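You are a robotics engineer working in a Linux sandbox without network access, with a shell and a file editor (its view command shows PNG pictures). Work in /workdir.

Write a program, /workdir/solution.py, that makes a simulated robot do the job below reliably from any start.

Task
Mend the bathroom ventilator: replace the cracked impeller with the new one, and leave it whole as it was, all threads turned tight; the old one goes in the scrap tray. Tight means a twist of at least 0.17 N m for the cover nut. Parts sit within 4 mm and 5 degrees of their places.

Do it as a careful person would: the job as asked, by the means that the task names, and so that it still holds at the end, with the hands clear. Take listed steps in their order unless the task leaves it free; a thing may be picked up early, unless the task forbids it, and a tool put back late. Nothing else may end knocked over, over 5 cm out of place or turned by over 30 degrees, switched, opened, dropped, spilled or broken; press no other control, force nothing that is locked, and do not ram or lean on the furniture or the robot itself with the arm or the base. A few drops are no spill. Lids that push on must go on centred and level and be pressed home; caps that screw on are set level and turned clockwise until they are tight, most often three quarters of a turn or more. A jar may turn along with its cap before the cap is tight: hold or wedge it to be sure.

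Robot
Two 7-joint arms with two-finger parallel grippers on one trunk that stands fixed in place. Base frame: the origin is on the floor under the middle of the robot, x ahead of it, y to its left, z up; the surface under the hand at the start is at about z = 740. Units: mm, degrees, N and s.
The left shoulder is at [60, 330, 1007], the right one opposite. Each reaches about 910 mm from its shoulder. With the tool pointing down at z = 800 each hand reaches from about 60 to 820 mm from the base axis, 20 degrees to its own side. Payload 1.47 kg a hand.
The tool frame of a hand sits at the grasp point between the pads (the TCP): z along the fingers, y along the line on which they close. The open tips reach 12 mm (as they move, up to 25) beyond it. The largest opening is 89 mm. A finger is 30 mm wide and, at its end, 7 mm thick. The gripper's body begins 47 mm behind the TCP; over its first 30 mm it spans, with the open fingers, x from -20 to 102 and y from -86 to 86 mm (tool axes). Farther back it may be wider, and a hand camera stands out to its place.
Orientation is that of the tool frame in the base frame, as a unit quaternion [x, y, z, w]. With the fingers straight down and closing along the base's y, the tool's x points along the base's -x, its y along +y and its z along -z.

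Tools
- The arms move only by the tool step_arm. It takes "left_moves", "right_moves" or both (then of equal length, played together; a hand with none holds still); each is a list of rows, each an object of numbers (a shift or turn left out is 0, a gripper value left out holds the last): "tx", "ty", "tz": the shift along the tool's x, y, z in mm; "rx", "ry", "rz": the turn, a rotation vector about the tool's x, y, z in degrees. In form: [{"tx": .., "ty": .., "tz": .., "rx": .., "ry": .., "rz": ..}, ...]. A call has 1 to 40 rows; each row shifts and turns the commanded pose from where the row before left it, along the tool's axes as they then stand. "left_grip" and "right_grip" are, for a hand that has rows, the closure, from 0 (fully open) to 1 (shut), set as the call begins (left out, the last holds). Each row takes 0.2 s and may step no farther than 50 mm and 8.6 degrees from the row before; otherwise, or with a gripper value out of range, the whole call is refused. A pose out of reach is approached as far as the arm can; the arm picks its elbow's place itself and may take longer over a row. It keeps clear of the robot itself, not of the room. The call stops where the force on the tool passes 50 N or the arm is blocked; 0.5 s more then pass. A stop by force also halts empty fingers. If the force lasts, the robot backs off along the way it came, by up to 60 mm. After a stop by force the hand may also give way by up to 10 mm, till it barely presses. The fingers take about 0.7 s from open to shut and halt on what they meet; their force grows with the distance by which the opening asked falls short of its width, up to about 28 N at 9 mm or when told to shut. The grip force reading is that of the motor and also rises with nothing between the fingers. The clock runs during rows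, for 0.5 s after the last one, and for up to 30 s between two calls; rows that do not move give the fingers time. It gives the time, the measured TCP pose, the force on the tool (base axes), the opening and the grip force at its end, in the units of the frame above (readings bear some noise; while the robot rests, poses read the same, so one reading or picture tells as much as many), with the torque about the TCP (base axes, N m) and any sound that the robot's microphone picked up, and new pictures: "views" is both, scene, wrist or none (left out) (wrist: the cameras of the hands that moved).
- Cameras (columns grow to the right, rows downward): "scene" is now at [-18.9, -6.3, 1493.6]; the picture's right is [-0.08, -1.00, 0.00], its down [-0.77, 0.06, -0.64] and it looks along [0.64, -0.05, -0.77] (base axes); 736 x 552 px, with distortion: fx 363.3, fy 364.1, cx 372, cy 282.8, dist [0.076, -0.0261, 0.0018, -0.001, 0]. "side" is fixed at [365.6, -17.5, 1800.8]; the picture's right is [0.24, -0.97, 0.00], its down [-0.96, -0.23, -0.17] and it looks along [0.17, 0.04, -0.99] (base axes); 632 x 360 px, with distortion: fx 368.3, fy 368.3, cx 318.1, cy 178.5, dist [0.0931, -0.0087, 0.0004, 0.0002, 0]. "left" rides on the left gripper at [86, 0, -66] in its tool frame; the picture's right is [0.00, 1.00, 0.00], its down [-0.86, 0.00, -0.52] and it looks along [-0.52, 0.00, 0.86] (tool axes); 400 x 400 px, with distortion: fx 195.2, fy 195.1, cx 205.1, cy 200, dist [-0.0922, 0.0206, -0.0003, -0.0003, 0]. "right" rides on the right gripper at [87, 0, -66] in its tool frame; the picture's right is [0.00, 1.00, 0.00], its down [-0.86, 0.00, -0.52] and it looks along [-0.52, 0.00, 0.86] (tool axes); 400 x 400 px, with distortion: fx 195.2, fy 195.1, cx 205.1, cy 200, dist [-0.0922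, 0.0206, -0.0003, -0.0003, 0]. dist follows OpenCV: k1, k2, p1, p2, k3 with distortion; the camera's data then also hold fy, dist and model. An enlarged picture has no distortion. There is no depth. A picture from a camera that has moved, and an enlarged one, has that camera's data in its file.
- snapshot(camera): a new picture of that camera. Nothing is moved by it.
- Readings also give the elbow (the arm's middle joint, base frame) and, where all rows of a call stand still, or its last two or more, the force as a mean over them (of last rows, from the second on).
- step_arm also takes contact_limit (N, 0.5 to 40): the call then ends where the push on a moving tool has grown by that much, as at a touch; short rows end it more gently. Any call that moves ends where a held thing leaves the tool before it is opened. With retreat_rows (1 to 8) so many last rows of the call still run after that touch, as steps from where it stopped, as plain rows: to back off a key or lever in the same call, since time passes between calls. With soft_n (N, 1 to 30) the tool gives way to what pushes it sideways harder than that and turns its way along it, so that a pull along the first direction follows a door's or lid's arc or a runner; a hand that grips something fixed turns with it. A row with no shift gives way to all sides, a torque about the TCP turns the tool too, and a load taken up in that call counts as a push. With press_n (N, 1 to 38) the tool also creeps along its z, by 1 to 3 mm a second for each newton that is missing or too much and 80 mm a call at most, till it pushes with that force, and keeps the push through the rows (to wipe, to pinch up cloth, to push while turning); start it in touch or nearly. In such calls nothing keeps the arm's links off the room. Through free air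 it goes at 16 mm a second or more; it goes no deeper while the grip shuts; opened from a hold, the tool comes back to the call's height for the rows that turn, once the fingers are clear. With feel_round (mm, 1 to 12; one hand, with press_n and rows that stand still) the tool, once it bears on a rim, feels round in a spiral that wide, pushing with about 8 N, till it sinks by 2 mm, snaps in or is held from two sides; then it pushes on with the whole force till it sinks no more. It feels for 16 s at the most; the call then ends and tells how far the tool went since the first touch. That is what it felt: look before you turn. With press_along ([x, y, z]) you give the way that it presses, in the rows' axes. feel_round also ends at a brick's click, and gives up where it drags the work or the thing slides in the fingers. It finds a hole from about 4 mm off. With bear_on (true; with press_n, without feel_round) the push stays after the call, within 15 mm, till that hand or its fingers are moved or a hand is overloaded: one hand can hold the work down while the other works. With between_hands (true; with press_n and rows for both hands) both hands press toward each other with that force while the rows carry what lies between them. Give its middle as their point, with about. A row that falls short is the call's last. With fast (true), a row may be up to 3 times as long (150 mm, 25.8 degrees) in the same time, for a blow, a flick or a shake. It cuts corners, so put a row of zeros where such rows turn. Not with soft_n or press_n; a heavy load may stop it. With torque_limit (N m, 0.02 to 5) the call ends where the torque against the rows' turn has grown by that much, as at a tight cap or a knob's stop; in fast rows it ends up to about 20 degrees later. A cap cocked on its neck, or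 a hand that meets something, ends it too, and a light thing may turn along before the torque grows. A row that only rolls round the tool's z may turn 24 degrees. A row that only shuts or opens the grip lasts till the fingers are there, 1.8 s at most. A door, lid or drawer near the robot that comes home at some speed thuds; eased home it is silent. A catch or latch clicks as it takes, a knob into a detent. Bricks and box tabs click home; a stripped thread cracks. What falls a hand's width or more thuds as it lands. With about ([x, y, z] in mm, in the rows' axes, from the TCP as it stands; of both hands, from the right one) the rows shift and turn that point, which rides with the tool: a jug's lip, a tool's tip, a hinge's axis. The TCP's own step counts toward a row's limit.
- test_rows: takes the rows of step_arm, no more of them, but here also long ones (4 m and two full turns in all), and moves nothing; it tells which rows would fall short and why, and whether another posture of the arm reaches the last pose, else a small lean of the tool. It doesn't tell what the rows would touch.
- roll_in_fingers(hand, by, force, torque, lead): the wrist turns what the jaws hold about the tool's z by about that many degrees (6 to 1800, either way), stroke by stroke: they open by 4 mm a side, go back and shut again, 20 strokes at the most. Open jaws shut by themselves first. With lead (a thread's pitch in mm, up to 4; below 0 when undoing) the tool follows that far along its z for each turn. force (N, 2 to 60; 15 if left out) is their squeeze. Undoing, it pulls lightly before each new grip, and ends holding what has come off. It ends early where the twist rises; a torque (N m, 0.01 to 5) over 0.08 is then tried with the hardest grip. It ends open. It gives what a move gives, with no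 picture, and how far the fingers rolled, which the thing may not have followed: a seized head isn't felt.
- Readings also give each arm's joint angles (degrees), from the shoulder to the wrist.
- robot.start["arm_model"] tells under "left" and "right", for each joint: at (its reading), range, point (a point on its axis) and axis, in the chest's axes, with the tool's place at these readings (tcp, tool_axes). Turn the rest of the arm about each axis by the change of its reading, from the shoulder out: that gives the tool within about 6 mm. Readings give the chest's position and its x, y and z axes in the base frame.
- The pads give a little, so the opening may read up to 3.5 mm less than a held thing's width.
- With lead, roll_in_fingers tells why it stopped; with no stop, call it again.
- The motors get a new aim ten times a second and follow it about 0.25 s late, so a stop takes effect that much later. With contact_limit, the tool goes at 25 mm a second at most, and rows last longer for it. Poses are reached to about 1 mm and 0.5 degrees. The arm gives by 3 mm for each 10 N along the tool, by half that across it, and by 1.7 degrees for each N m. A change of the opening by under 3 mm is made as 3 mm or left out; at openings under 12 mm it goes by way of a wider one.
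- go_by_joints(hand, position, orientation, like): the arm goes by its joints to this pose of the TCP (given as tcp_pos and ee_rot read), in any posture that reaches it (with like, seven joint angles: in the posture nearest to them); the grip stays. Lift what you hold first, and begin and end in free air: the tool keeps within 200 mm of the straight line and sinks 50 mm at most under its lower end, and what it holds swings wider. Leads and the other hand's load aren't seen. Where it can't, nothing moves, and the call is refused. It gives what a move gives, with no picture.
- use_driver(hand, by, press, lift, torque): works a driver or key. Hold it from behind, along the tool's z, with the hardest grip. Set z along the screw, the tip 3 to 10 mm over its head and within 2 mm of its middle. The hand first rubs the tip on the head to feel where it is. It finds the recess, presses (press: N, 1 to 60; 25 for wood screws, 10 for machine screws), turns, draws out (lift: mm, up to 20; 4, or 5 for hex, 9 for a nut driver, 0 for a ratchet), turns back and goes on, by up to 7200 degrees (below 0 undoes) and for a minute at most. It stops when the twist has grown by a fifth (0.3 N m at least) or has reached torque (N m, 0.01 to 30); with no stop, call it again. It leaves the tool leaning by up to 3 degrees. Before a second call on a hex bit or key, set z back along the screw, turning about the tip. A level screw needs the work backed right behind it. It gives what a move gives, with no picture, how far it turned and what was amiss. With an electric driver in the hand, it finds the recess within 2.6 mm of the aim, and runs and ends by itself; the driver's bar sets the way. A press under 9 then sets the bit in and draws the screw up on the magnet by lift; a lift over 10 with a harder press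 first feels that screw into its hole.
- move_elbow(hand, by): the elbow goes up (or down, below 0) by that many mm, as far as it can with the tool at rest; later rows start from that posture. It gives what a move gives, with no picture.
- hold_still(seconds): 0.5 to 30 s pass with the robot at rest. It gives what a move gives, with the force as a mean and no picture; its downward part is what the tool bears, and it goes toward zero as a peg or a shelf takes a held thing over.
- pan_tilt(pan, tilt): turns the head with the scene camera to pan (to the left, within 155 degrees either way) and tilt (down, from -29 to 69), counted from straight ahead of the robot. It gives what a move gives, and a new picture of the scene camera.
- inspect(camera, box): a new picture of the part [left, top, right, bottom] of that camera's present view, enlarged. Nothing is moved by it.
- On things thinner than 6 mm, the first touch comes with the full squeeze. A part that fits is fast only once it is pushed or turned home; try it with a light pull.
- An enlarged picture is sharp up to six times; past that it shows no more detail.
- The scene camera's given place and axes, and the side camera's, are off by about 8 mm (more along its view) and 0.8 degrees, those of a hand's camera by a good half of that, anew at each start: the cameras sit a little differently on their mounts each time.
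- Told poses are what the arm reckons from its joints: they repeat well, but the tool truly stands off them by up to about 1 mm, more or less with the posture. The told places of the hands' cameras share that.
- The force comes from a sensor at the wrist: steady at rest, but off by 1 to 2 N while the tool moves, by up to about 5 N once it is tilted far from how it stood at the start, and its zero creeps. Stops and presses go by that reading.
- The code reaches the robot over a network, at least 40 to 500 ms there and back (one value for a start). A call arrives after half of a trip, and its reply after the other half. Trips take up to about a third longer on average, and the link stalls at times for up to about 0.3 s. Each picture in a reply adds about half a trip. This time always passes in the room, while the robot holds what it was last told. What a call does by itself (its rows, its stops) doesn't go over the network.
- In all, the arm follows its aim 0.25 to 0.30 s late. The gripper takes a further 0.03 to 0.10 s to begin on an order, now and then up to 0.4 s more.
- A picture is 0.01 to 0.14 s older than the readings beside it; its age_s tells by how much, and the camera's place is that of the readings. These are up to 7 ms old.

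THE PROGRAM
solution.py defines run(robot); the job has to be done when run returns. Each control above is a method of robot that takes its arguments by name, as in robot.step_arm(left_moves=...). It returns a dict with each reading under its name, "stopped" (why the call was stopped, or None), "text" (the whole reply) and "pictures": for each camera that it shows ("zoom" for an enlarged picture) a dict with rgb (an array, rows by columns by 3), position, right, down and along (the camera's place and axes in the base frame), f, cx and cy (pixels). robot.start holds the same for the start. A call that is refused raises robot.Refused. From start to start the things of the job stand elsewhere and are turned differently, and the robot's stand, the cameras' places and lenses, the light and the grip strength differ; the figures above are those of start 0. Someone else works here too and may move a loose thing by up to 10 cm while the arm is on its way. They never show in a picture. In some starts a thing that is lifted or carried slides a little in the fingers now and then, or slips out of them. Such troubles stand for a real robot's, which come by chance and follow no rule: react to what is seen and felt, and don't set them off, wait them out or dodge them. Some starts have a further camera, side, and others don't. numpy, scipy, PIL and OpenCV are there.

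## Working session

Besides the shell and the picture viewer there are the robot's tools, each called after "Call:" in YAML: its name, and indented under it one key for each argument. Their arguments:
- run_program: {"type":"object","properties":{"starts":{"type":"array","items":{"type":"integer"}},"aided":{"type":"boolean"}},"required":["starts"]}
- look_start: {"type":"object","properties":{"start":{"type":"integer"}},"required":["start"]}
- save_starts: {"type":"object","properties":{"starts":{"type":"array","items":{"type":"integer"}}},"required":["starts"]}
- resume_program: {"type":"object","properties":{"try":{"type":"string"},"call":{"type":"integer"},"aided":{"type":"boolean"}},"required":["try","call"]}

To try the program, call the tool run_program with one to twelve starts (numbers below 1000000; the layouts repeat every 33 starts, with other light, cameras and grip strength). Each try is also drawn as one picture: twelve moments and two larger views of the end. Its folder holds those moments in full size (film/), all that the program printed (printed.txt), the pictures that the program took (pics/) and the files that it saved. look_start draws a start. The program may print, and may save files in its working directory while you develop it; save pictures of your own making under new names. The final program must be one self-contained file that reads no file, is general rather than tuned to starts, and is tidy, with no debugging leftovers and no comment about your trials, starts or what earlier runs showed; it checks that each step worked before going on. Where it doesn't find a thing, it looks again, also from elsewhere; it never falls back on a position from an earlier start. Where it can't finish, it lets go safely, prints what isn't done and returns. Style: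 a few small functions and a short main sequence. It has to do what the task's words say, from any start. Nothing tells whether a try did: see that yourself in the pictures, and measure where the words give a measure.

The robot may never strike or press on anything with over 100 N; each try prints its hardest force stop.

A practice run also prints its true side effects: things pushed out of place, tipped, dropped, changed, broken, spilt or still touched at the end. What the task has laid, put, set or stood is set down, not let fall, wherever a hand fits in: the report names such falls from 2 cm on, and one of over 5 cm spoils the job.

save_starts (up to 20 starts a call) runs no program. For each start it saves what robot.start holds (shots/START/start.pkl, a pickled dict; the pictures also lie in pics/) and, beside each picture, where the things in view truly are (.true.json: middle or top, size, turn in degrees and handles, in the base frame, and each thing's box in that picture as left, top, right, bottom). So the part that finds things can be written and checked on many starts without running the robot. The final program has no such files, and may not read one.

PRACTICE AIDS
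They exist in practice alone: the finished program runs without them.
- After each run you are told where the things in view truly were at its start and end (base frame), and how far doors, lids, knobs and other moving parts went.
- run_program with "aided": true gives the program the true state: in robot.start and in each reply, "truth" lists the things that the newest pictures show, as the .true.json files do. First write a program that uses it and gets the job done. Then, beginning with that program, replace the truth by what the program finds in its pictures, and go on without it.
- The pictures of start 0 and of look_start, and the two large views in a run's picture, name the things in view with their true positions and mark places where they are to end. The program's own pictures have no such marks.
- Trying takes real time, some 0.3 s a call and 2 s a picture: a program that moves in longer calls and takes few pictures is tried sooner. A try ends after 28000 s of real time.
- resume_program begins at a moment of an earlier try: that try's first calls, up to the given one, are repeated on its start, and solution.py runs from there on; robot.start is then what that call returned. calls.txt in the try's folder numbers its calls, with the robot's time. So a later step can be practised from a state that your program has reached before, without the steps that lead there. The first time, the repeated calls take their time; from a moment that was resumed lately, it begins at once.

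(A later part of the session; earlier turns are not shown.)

View /workdir/runs/002_start0/pics/001_zoom.png

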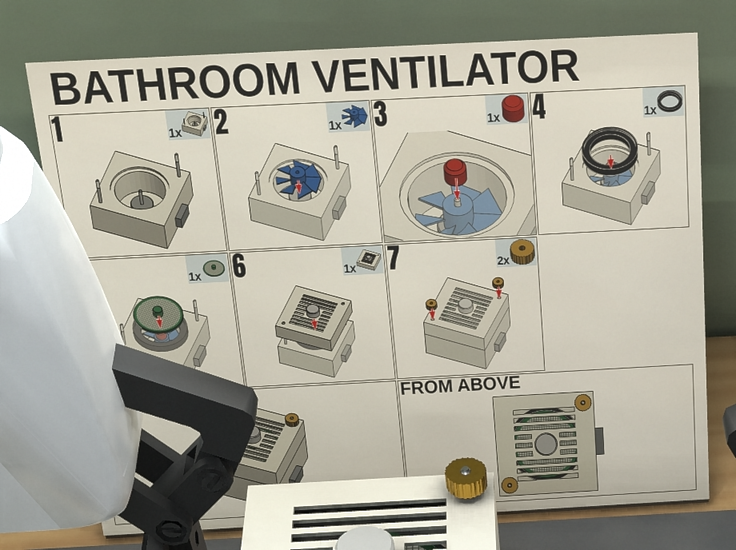

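View /workdir/runs/002_start0/pics/006_zoom.png

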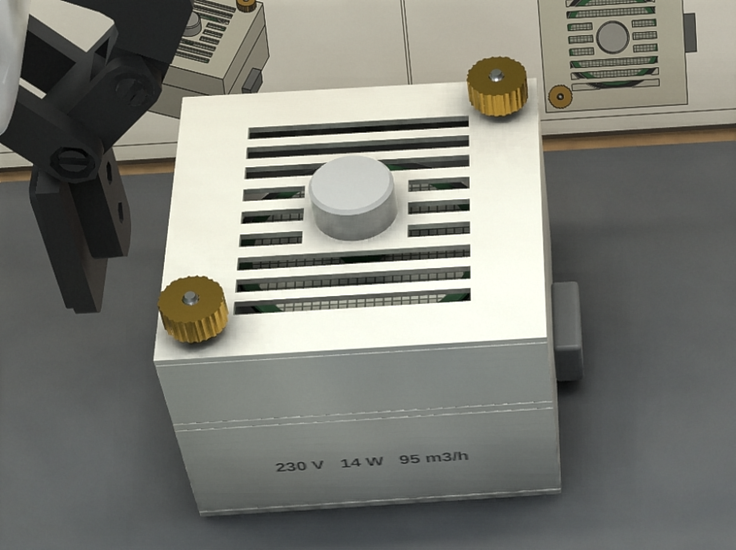

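View /workdir/runs/002_start0/pics/007_zoom.png

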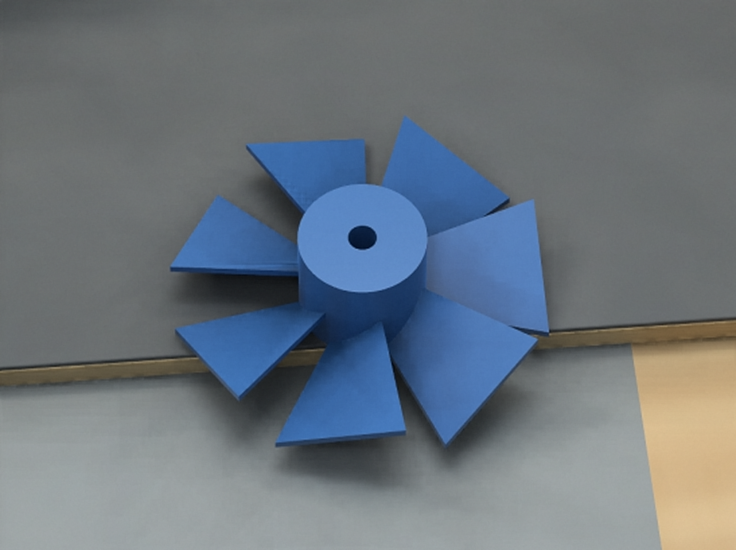

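```bash
cd /workdir; python3 -c "
from PIL import Image
ims=[Image.open(f'runs/002_start0/pics/00{i}_zoom.png') for i in (2,3,4,5)]
W=Image.new('RGB',(1472,1100))
for i,m in enumerate(ims): W.paste(m,((i%2)*736,(i//2)*550))
W.save('pics/board.png')
import pickle,numpy as np
for k in range(2):
  W=Image.new('RGB',(490*4,368*3))
  for i in range(10):
    s=pickle.load(open(f'shots/{i+10*k}/start.pkl','rb'))
    W.paste(Image.fromarray(s['pictures']['scene']['rgb']).resize((490,368)),((i%4)*490,(i//4)*368))
  W.save(f'pics/scenes{k}.png')
"
python3 - <<'E'
import json,pickle,glob
for i in range(20):
    s=pickle.load(open(f'/workdir/shots/{i}/start.pkl','rb'))
    print(i,s['left_tcp_pos'],s['right_tcp_pos'],s['chest position'],s['head pan, tilt'],list(s['pictures']))
    seen={}
    for f in glob.glob(f'/workdir/shots/{i}/pics/*.true.json'):
        for t in json.load(open(f))['things']:
            seen[(t['name'],tuple(t.get('centre',t.get('top'))))]=t
    oth=set()
    for k,t in sorted(seen.items()):
        if any(w in k[0] for w in('impeller','ring','filter','cover','scrap','cap','spinner')): print('    ',k,t.get('size'),t.get('yaw'),t.get('foot_top_z'))
        else: oth.add(k[0][:14])
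    print('    ',oth)
E
```

```text
0 [358.4, 158.0, 1122.7] [359.7, -154.5, 1105.2] [0.2, 0.2, 1007.0] [-4.4, 50.3] ['scene', 'right', 'left', 'side']
     ('cover nut', (586.0, 149.0, 855.0)) [25.0, 24.0, 16.0] -90.0 [847.0, 863.0]
     ('cover nut', (704.0, 31.0, 855.0)) [25.0, 24.0, 16.0] -90.0 [847.0, 863.0]
     ('dust filter', (645.0, 90.0, 829.0)) [102.0, 102.0, 20.0] -90.0 [819.0, 839.0]
     ('inlet ring', (645.0, 90.0, 814.0)) [112.0, 112.0, 18.0] -90.0 [805.0, 823.0]
     ('louvred cover', (645.0, 90.0, 836.0)) [150.0, 150.0, 54.0] -90.0 [809.0, 863.0]
     ('new impeller', (461.0, -47.0, 762.0)) [87.0, 89.0, 26.0] 14.0 [749.0, 775.0]
     ('scrap', (555.0, -250.0, 753.0)) [124.0, 124.0] -90.0 None
     {'letter box loc', 'letter box doo', 'letter flap of'}
1 [407.7, 219.1, 1052.0] [430.7, -169.0, 1072.9] [-0.1, 0.2, 1006.7] [3.1, 49.3] ['scene', 'right', 'left', 'side']
     ('cover nut', (586.0, 149.0, 855.0)) [25.0, 24.0, 16.0] -90.0 [847.0, 863.0]
     ('cover nut', (704.0, 31.0, 855.0)) [25.0, 24.0, 16.0] -90.0 [847.0, 863.0]
     ('dust filter', (645.0, 90.0, 829.0)) [102.0, 102.0, 20.0] -90.0 [819.0, 839.0]
     ('inlet ring', (645.0, 90.0, 814.0)) [112.0, 112.0, 18.0] -90.0 [805.0, 823.0]
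     ('louvred cover', (645.0, 90.0, 836.0)) [150.0, 150.0, 54.0] -90.0 [809.0, 863.0]
     ('new impeller', (590.0, 235.0, 762.0)) [87.0, 89.0, 26.0] 170.0 [749.0, 775.0]
     ('scrap', (555.0, -250.0, 753.0)) [124.0, 124.0] -90.0 None
     ('scrap tray', (555.0, -250.0, 762.0)) [130.0, 130.0, 26.0] -90.0 [749.0, 775.0]
     {'letter box loc', 'letter box doo', 'letter flap of'}
2 [389.8, 249.8, 1079.2] [450.0, -108.1, 1028.1] [-0.0, 0.0, 1007.0] [6.6, 50.1] ['scene', 'right', 'left', 'side']
     ('cover nut', (586.0, 149.0, 855.0)) [25.0, 24.0, 16.0] -90.0 [847.0, 863.0]
     ('cover nut', (704.0, 31.0, 855.0)) [25.0, 24.0, 16.0] -90.0 [847.0, 863.0]
     ('dust filter', (645.0, 90.0, 829.0)) [102.0, 102.0, 20.0] -90.0 [819.0, 839.0]
     ('inlet ring', (645.0, 90.0, 814.0)) [112.0, 112.0, 18.0] -90.0 [805.0, 823.0]
     ('louvred cover', (645.0, 90.0, 836.0)) [150.0, 150.0, 54.0] -90.0 [809.0, 863.0]
     ('new impeller', (603.0, 232.0, 762.0)) [87.0, 89.0, 26.0] -77.0 [749.0, 775.0]
     ('scrap', (550.0, -136.0, 753.0)) [124.0, 124.0] 160.0 None
     ('scrap tray', (550.0, -136.0, 762.0)) [130.0, 130.0, 26.0] 160.0 [749.0, 775.0]
     {'letter box loc', 'letter flap of', 'ventilator hou', 'work board', 'letter box doo'}
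3 [421.0, 191.7, 1087.4] [381.6, -88.4, 1109.6] [-0.1, -0.1, 1006.9] [-0.8, 50.3] ['scene', 'right', 'left', 'side']
     ('cover nut', (636.0, 199.0, 855.0)) [25.0, 24.0, 16.0] -90.0 [847.0, 863.0]
     ('cover nut', (754.0, 81.0, 855.0)) [25.0, 24.0, 16.0] -90.0 [847.0, 863.0]
     ('dust filter', (695.0, 140.0, 829.0)) [102.0, 102.0, 20.0] -90.0 [819.0, 839.0]
     ('inlet ring', (695.0, 140.0, 814.0)) [112.0, 112.0, 18.0] -90.0 [805.0, 823.0]
     ('louvred cover', (695.0, 140.0, 836.0)) [150.0, 150.0, 54.0] -90.0 [809.0, 863.0]
     ('new impeller', (425.0, 121.0, 753.0)) [87.0, 89.0, 26.0] 29.0 [740.0, 766.0]
     ('scrap', (605.0, -200.0, 753.0)) [124.0, 124.0] -90.0 None
     {'letter box loc', 'letter box doo', 'letter flap of'}
4 [367.9, 133.1, 1124.0] [368.9, -131.4, 1090.7] [0.0, 0.2, 1007.2] [-6.3, 50.6] ['scene', 'right', 'left', 'side']
     ('cover nut', (586.0, 149.0, 855.0)) [25.0, 24.0, 16.0] -90.0 [847.0, 863.0]
     ('cover nut', (704.0, 31.0, 855.0)) [25.0, 24.0, 16.0] -90.0 [847.0, 863.0]
     ('dust filter', (645.0, 90.0, 829.0)) [102.0, 102.0, 20.0] -90.0 [819.0, 839.0]
     ('inlet ring', (645.0, 90.0, 814.0)) [112.0, 112.0, 18.0] -90.0 [805.0, 823.0]
     ('louvred cover', (645.0, 90.0, 836.0)) [150.0, 150.0, 54.0] -90.0 [809.0, 863.0]
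     ('new impeller', (466.0, -64.0, 762.0)) [87.0, 89.0, 26.0] 70.0 [749.0, 775.0]
     ('scrap', (555.0, -250.0, 753.0)) [124.0, 124.0] -90.0 None
     {'letter box loc', 'letter box doo', 'letter flap of'}
5 [331.9, 207.8, 1127.9] [447.6, -117.8, 1051.6] [-0.0, 0.0, 1007.1] [1.2, 48.7] ['scene', 'right', 'left', 'side']
     ('cover nut', (636.0, 199.0, 855.0)) [25.0, 24.0, 16.0] -90.0 [847.0, 863.0]
     ('cover nut', (754.0, 81.0, 855.0)) [25.0, 24.0, 16.0] -90.0 [847.0, 863.0]
     ('dust filter', (695.0, 140.0, 829.0)) [102.0, 102.0, 20.0] -90.0 [819.0, 839.0]
     ('inlet ring', (695.0, 140.0, 814.0)) [112.0, 112.0, 18.0] -90.0 [805.0, 823.0]
     ('louvred cover', (695.0, 140.0, 836.0)) [150.0, 150.0, 54.0] -90.0 [809.0, 863.0]
     ('new impeller', (493.0, 111.0, 761.0)) [87.0, 89.0, 26.0] 119.0 [736.0, 785.0]
     ('scrap', (605.0, -200.0, 753.0)) [124.0, 124.0] -90.0 None
     ('scrap tray', (605.0, -200.0, 762.0)) [130.0, 130.0, 26.0] -90.0 [749.0, 775.0]
     {'letter box loc', 'letter box doo', 'letter flap of'}
6 [407.3, 220.3, 1060.5] [443.6, -132.6, 1056.5] [-0.1, -0.2, 1007.0] [-3.0, 48.7] ['scene', 'right', 'left', 'side']
     ('cover nut', (636.0, 199.0, 855.0)) [25.0, 24.0, 16.0] -90.0 [847.0, 863.0]
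     ('cover nut', (754.0, 81.0, 855.0)) [25.0, 24.0, 16.0] -90.0 [847.0, 863.0]
     ('dust filter', (695.0, 140.0, 829.0)) [102.0, 102.0, 20.0] -90.0 [819.0, 839.0]
     ('inlet ring', (695.0, 140.0, 814.0)) [112.0, 112.0, 18.0] -90.0 [805.0, 823.0]
     ('louvred cover', (695.0, 140.0, 836.0)) [150.0, 150.0, 54.0] -90.0 [809.0, 863.0]
     ('new impeller', (518.0, 65.0, 762.0)) [87.0, 89.0, 26.0] -136.0 [749.0, 775.0]
     ('scrap', (605.0, -200.0, 753.0)) [124.0, 124.0] -90.0 None
     ('scrap tray', (605.0, -200.0, 762.0)) [130.0, 130.0, 26.0] -90.0 [749.0, 775.0]
     {'letter box loc', 'letter box doo', 'letter flap of'}
7 [352.0, 169.6, 1097.4] [427.7, -177.3, 1043.8] [-0.0, -0.1, 1006.8] [3.6, 48.2] ['scene', 'right', 'left', 'side']
     ('cover nut', (636.0, 199.0, 855.0)) [25.0, 24.0, 16.0] -90.0 [847.0, 863.0]
     ('cover nut', (754.0, 81.0, 855.0)) [25.0, 24.0, 16.0] -90.0 [847.0, 863.0]
     ('dust filter', (695.0, 140.0, 829.0)) [102.0, 102.0, 20.0] -90.0 [819.0, 839.0]
     ('inlet ring', (695.0, 140.0, 814.0)) [112.0, 112.0, 18.0] -90.0 [805.0, 823.0]
     ('louvred cover', (695.0, 140.0, 836.0)) [150.0, 150.0, 54.0] -90.0 [809.0, 863.0]
     ('new impeller', (502.0, 12.0, 762.0)) [87.0, 89.0, 26.0] 167.0 [749.0, 775.0]
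     ('scrap', (605.0, -200.0, 753.0)) [124.0, 124.0] -90.0 None
     {'letter box loc', 'letter box doo', 'letter flap of'}
8 [472.2, 325.1, 1044.2] [379.9, -95.5, 1060.5] [-0.1, 0.1, 1006.9] [-0.6, 47.1] ['scene', 'right', 'left', 'side']
     ('cover nut', (636.0, 199.0, 855.0)) [25.0, 24.0, 16.0] -90.0 [847.0, 863.0]
     ('cover nut', (754.0, 81.0, 855.0)) [25.0, 24.0, 16.0] -90.0 [847.0, 863.0]
     ('dust filter', (695.0, 140.0, 829.0)) [102.0, 102.0, 20.0] -90.0 [819.0, 839.0]
     ('inlet ring', (695.0, 140.0, 814.0)) [112.0, 112.0, 18.0] -90.0 [805.0, 823.0]
     ('louvred cover', (695.0, 140.0, 836.0)) [150.0, 150.0, 54.0] -90.0 [809.0, 863.0]
     ('new impeller', (535.0, 69.0, 762.0)) [87.0, 89.0, 26.0] 91.0 [749.0, 775.0]
     ('scrap', (605.0, -200.0, 753.0)) [124.0, 124.0] -90.0 None
     ('scrap tray', (605.0, -200.0, 762.0)) [130.0, 130.0, 26.0] -90.0 [749.0, 775.0]
     {'letter box loc', 'ventilator hou', 'letter box doo', 'letter flap of'}
9 [369.8, 131.3, 1082.3] [407.1, -220.0, 1028.0] [0.0, -0.0, 1007.0] [-6.8, 50.4] ['scene', 'right', 'left', 'side']
     ('cover nut', (586.0, 99.0, 855.0)) [25.0, 24.0, 16.0] -90.0 [847.0, 863.0]
     ('cover nut', (704.0, -19.0, 855.0)) [25.0, 24.0, 16.0] -90.0 [847.0, 863.0]
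     ('dust filter', (645.0, 40.0, 829.0)) [102.0, 102.0, 20.0] -90.0 [819.0, 839.0]
     ('inlet ring', (645.0, 40.0, 814.0)) [112.0, 112.0, 18.0] -90.0 [805.0, 823.0]
     ('louvred cover', (645.0, 40.0, 836.0)) [150.0, 150.0, 54.0] -90.0 [809.0, 863.0]
     ('new impeller', (471.0, 81.0, 762.0)) [87.0, 89.0, 26.0] -64.0 [749.0, 775.0]
     ('scrap', (555.0, -300.0, 753.0)) [124.0, 124.0] -90.0 None
     ('scrap tray', (555.0, -300.0, 762.0)) [130.0, 130.0, 26.0] -90.0 [749.0, 775.0]
     {'letter box loc', 'letter box doo', 'letter flap of'}
10 [371.3, 124.1, 1127.0] [363.3, -147.5, 1112.6] [0.0, 0.1, 1007.1] [-12.4, 49.5] ['scene', 'right', 'left', 'side']
     ('cover nut', (586.0, 99.0, 855.0)) [25.0, 24.0, 16.0] -90.0 [847.0, 863.0]
     ('cover nut', (704.0, -19.0, 855.0)) [25.0, 24.0, 16.0] -90.0 [847.0, 863.0]
     ('dust filter', (645.0, 40.0, 829.0)) [102.0, 102.0, 20.0] -90.0 [819.0, 839.0]
     ('inlet ring', (645.0, 40.0, 814.0)) [112.0, 112.0, 18.0] -90.0 [805.0, 823.0]
     ('louvred cover', (645.0, 40.0, 836.0)) [150.0, 150.0, 54.0] -90.0 [809.0, 863.0]
     ('new impeller', (500.0, -118.0, 762.0)) [87.0, 89.0, 26.0] 14.0 [749.0, 775.0]
     ('scrap', (555.0, -300.0, 753.0)) [124.0, 124.0] -90.0 None
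     {'letter box loc', 'letter box doo', 'letter flap of'}
11 [413.7, 206.7, 1089.4] [446.6, -121.2, 1047.4] [-0.0, -0.0, 1007.0] [-4.3, 48.4] ['scene', 'right', 'left', 'side']
     ('cover nut', (636.0, 199.0, 855.0)) [25.0, 24.0, 16.0] -90.0 [847.0, 863.0]
     ('cover nut', (754.0, 81.0, 855.0)) [25.0, 24.0, 16.0] -90.0 [847.0, 863.0]
     ('dust filter', (695.0, 140.0, 829.0)) [102.0, 102.0, 20.0] -90.0 [819.0, 839.0]
     ('inlet ring', (695.0, 140.0, 814.0)) [112.0, 112.0, 18.0] -90.0 [805.0, 823.0]
     ('louvred cover', (695.0, 140.0, 836.0)) [150.0, 150.0, 54.0] -90.0 [809.0, 863.0]
     ('new impeller', (530.0, 58.0, 762.0)) [87.0, 89.0, 26.0] 15.0 [749.0, 775.0]
     ('scrap', (605.0, -200.0, 753.0)) [124.0, 124.0] -90.0 None
     ('scrap tray', (605.0, -200.0, 762.0)) [130.0, 130.0, 26.0] -90.0 [749.0, 775.0]
     {'letter box loc', 'letter box doo', 'letter flap of'}
12 [559.3, 340.7, 1038.0] [358.4, -158.2, 1094.1] [-0.2, -0.1, 1007.2] [2.5, 51.5] ['scene', 'right', 'left', 'side']
     ('cover nut', (586.0, 149.0, 855.0)) [25.0, 24.0, 16.0] -90.0 [847.0, 863.0]
     ('cover nut', (704.0, 31.0, 855.0)) [25.0, 24.0, 16.0] -90.0 [847.0, 863.0]
     ('dust filter', (645.0, 90.0, 829.0)) [102.0, 102.0, 20.0] -90.0 [819.0, 839.0]
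     ('inlet ring', (645.0, 90.0, 814.0)) [112.0, 112.0, 18.0] -90.0 [805.0, 823.0]
     ('louvred cover', (645.0, 90.0, 836.0)) [150.0, 150.0, 54.0] -90.0 [809.0, 863.0]
     ('new impeller', (444.0, 28.0, 761.0)) [87.0, 89.0, 26.0] 128.0 [736.0, 786.0]
     ('scrap', (527.0, -144.0, 753.0)) [124.0, 124.0] -1.0 None
     {'letter box loc', 'ventilator hou', 'letter box doo', 'letter flap of'}
13 [402.4, 229.2, 1075.1] [416.6, -200.8, 1039.3] [0.0, -0.0, 1007.1] [2.5, 49.6] ['scene', 'right', 'left', 'side']
     ('cover nut', (636.0, 149.0, 855.0)) [25.0, 24.0, 16.0] -90.0 [847.0, 863.0]
     ('cover nut', (754.0, 31.0, 855.0)) [25.0, 24.0, 16.0] -90.0 [847.0, 863.0]
     ('dust filter', (695.0, 90.0, 829.0)) [102.0, 102.0, 20.0] -90.0 [819.0, 839.0]
     ('inlet ring', (695.0, 90.0, 814.0)) [112.0, 112.0, 18.0] -90.0 [805.0, 823.0]
     ('louvred cover', (695.0, 90.0, 836.0)) [150.0, 150.0, 54.0] -90.0 [809.0, 863.0]
     ('new impeller', (520.0, -37.0, 762.0)) [87.0, 89.0, 26.0] -104.0 [749.0, 775.0]
     ('scrap', (605.0, -250.0, 753.0)) [124.0, 124.0] -90.0 None
     ('scrap tray', (605.0, -250.0, 762.0)) [130.0, 130.0, 26.0] -90.0 [749.0, 775.0]
     {'letter box loc', 'letter box doo', 'letter flap of'}
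14 [371.0, 277.3, 1094.8] [367.5, -135.8, 1107.7] [0.1, 0.1, 1007.1] [4.4, 49.8] ['scene', 'right', 'left', 'side']
     ('cover nut', (586.0, 199.0, 855.0)) [25.0, 24.0, 16.0] -90.0 [847.0, 863.0]
     ('cover nut', (704.0, 81.0, 855.0)) [25.0, 24.0, 16.0] -90.0 [847.0, 863.0]
     ('dust filter', (645.0, 140.0, 829.0)) [102.0, 102.0, 20.0] -90.0 [819.0, 839.0]
     ('inlet ring', (645.0, 140.0, 814.0)) [112.0, 112.0, 18.0] -90.0 [805.0, 823.0]
     ('louvred cover', (645.0, 140.0, 836.0)) [150.0, 150.0, 54.0] -90.0 [809.0, 863.0]
     ('new impeller', (477.0, 88.0, 762.0)) [87.0, 89.0, 26.0] 172.0 [749.0, 775.0]
     ('scrap', (538.0, -115.0, 753.0)) [124.0, 124.0] 95.0 None
     {'letter box loc', 'letter box doo', 'letter flap of'}
15 [413.6, 208.2, 1076.9] [379.0, -98.4, 1113.5] [-0.0, -0.1, 1006.9] [-1.2, 47.1] ['scene', 'right', 'left', 'side']
     ('cover nut', (636.0, 199.0, 855.0)) [25.0, 24.0, 16.0] -90.0 [847.0, 863.0]
     ('cover nut', (754.0, 81.0, 855.0)) [25.0, 24.0, 16.0] -90.0 [847.0, 863.0]
     ('dust filter', (695.0, 140.0, 829.0)) [102.0, 102.0, 20.0] -90.0 [819.0, 839.0]
     ('inlet ring', (695.0, 140.0, 814.0)) [112.0, 112.0, 18.0] -90.0 [805.0, 823.0]
     ('louvred cover', (695.0, 140.0, 836.0)) [150.0, 150.0, 54.0] -90.0 [809.0, 863.0]
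     ('new impeller', (545.0, 171.0, 762.0)) [87.0, 89.0, 26.0] -92.0 [749.0, 775.0]
     ('scrap', (605.0, -200.0, 753.0)) [124.0, 124.0] -90.0 None
     {'letter box loc', 'letter box doo', 'letter flap of'}
16 [381.7, 262.4, 1074.6] [378.3, -100.6, 1083.8] [0.0, -0.0, 1007.1] [2.0, 46.8] ['scene', 'right', 'left', 'side']
     ('cover nut', (636.0, 199.0, 855.0)) [25.0, 24.0, 16.0] -90.0 [847.0, 863.0]
     ('cover nut', (754.0, 81.0, 855.0)) [25.0, 24.0, 16.0] -90.0 [847.0, 863.0]
     ('dust filter', (695.0, 140.0, 829.0)) [102.0, 102.0, 20.0] -90.0 [819.0, 839.0]
     ('inlet ring', (695.0, 140.0, 814.0)) [112.0, 112.0, 18.0] -90.0 [805.0, 823.0]
     ('louvred cover', (695.0, 140.0, 836.0)) [150.0, 150.0, 54.0] -90.0 [809.0, 863.0]
     ('new impeller', (551.0, 139.0, 762.0)) [87.0, 89.0, 26.0] 6.0 [749.0, 775.0]
     ('scrap', (605.0, -200.0, 753.0)) [124.0, 124.0] -90.0 None
     {'letter box loc', 'letter box doo', 'letter flap of'}
17 [353.2, 170.0, 1100.9] [440.4, -140.6, 1063.8] [-0.1, 0.2, 1006.9] [-6.8, 53.2] ['scene', 'right', 'left', 'side']
     ('cover nut', (586.0, 199.0, 855.0)) [25.0, 24.0, 16.0] -90.0 [847.0, 863.0]
     ('cover nut', (704.0, 81.0, 855.0)) [25.0, 24.0, 16.0] -90.0 [847.0, 863.0]
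     ('dust filter', (645.0, 140.0, 829.0)) [102.0, 102.0, 20.0] -90.0 [819.0, 839.0]
     ('inlet ring', (645.0, 140.0, 814.0)) [112.0, 112.0, 18.0] -90.0 [805.0, 823.0]
     ('louvred cover', (645.0, 140.0, 836.0)) [150.0, 150.0, 54.0] -90.0 [809.0, 863.0]
     ('new impeller', (443.0, 88.0, 761.0)) [87.0, 89.0, 26.0] 48.0 [737.0, 785.0]
     ('scrap', (555.0, -200.0, 753.0)) [124.0, 124.0] -90.0 None
     ('scrap tray', (555.0, -200.0, 762.0)) [130.0, 130.0, 26.0] -90.0 [749.0, 775.0]
     {'letter box loc', 'letter box doo', 'letter flap of'}
18 [408.1, 218.5, 1069.0] [446.9, -121.3, 1022.6] [-0.1, -0.1, 1006.9] [-4.2, 52.5] ['scene', 'right', 'left', 'side']
     ('cover nut', (586.0, 149.0, 855.0)) [25.0, 24.0, 16.0] -90.0 [847.0, 863.0]
     ('cover nut', (704.0, 31.0, 855.0)) [25.0, 24.0, 16.0] -90.0 [847.0, 863.0]
     ('dust filter', (645.0, 90.0, 829.0)) [102.0, 102.0, 20.0] -90.0 [819.0, 839.0]
     ('inlet ring', (645.0, 90.0, 814.0)) [112.0, 112.0, 18.0] -90.0 [805.0, 823.0]
     ('louvred cover', (645.0, 90.0, 836.0)) [150.0, 150.0, 54.0] -90.0 [809.0, 863.0]
     ('new impeller', (392.0, 82.0, 753.0)) [87.0, 89.0, 26.0] -1.0 [740.0, 766.0]
     ('scrap', (489.0, -166.0, 753.0)) [124.0, 124.0] -14.0 None
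     ('scrap tray', (489.0, -166.0, 762.0)) [130.0, 130.0, 26.0] -14.0 [749.0, 775.0]
     {'letter box loc', 'letter flap of', 'ventilator hou', 'work board', 'letter box doo'}
19 [403.9, 226.5, 1103.3] [507.6, -100.6, 1018.0] [-0.1, 0.0, 1006.9] [-4.0, 48.6] ['scene', 'right', 'left', 'side']
     ('cover nut', (636.0, 199.0, 855.0)) [25.0, 24.0, 16.0] -90.0 [847.0, 863.0]
     ('cover nut', (754.0, 81.0, 855.0)) [25.0, 24.0, 16.0] -90.0 [847.0, 863.0]
     ('dust filter', (695.0, 140.0, 829.0)) [102.0, 102.0, 20.0] -90.0 [819.0, 839.0]
     ('inlet ring', (695.0, 140.0, 814.0)) [112.0, 112.0, 18.0] -90.0 [805.0, 823.0]
     ('louvred cover', (695.0, 140.0, 836.0)) [150.0, 150.0, 54.0] -90.0 [809.0, 863.0]
     ('new impeller', (524.0, 47.0, 762.0)) [87.0, 89.0, 26.0] -130.0 [749.0, 775.0]
     ('scrap', (605.0, -200.0, 753.0)) [124.0, 124.0] -90.0 None
     ('scrap tray', (605.0, -200.0, 762.0)) [130.0, 130.0, 26.0] -90.0 [749.0, 775.0]
     {'letter box loc', 'letter flap of', 'ventilator hou', 'work board', 'letter box doo'}
```

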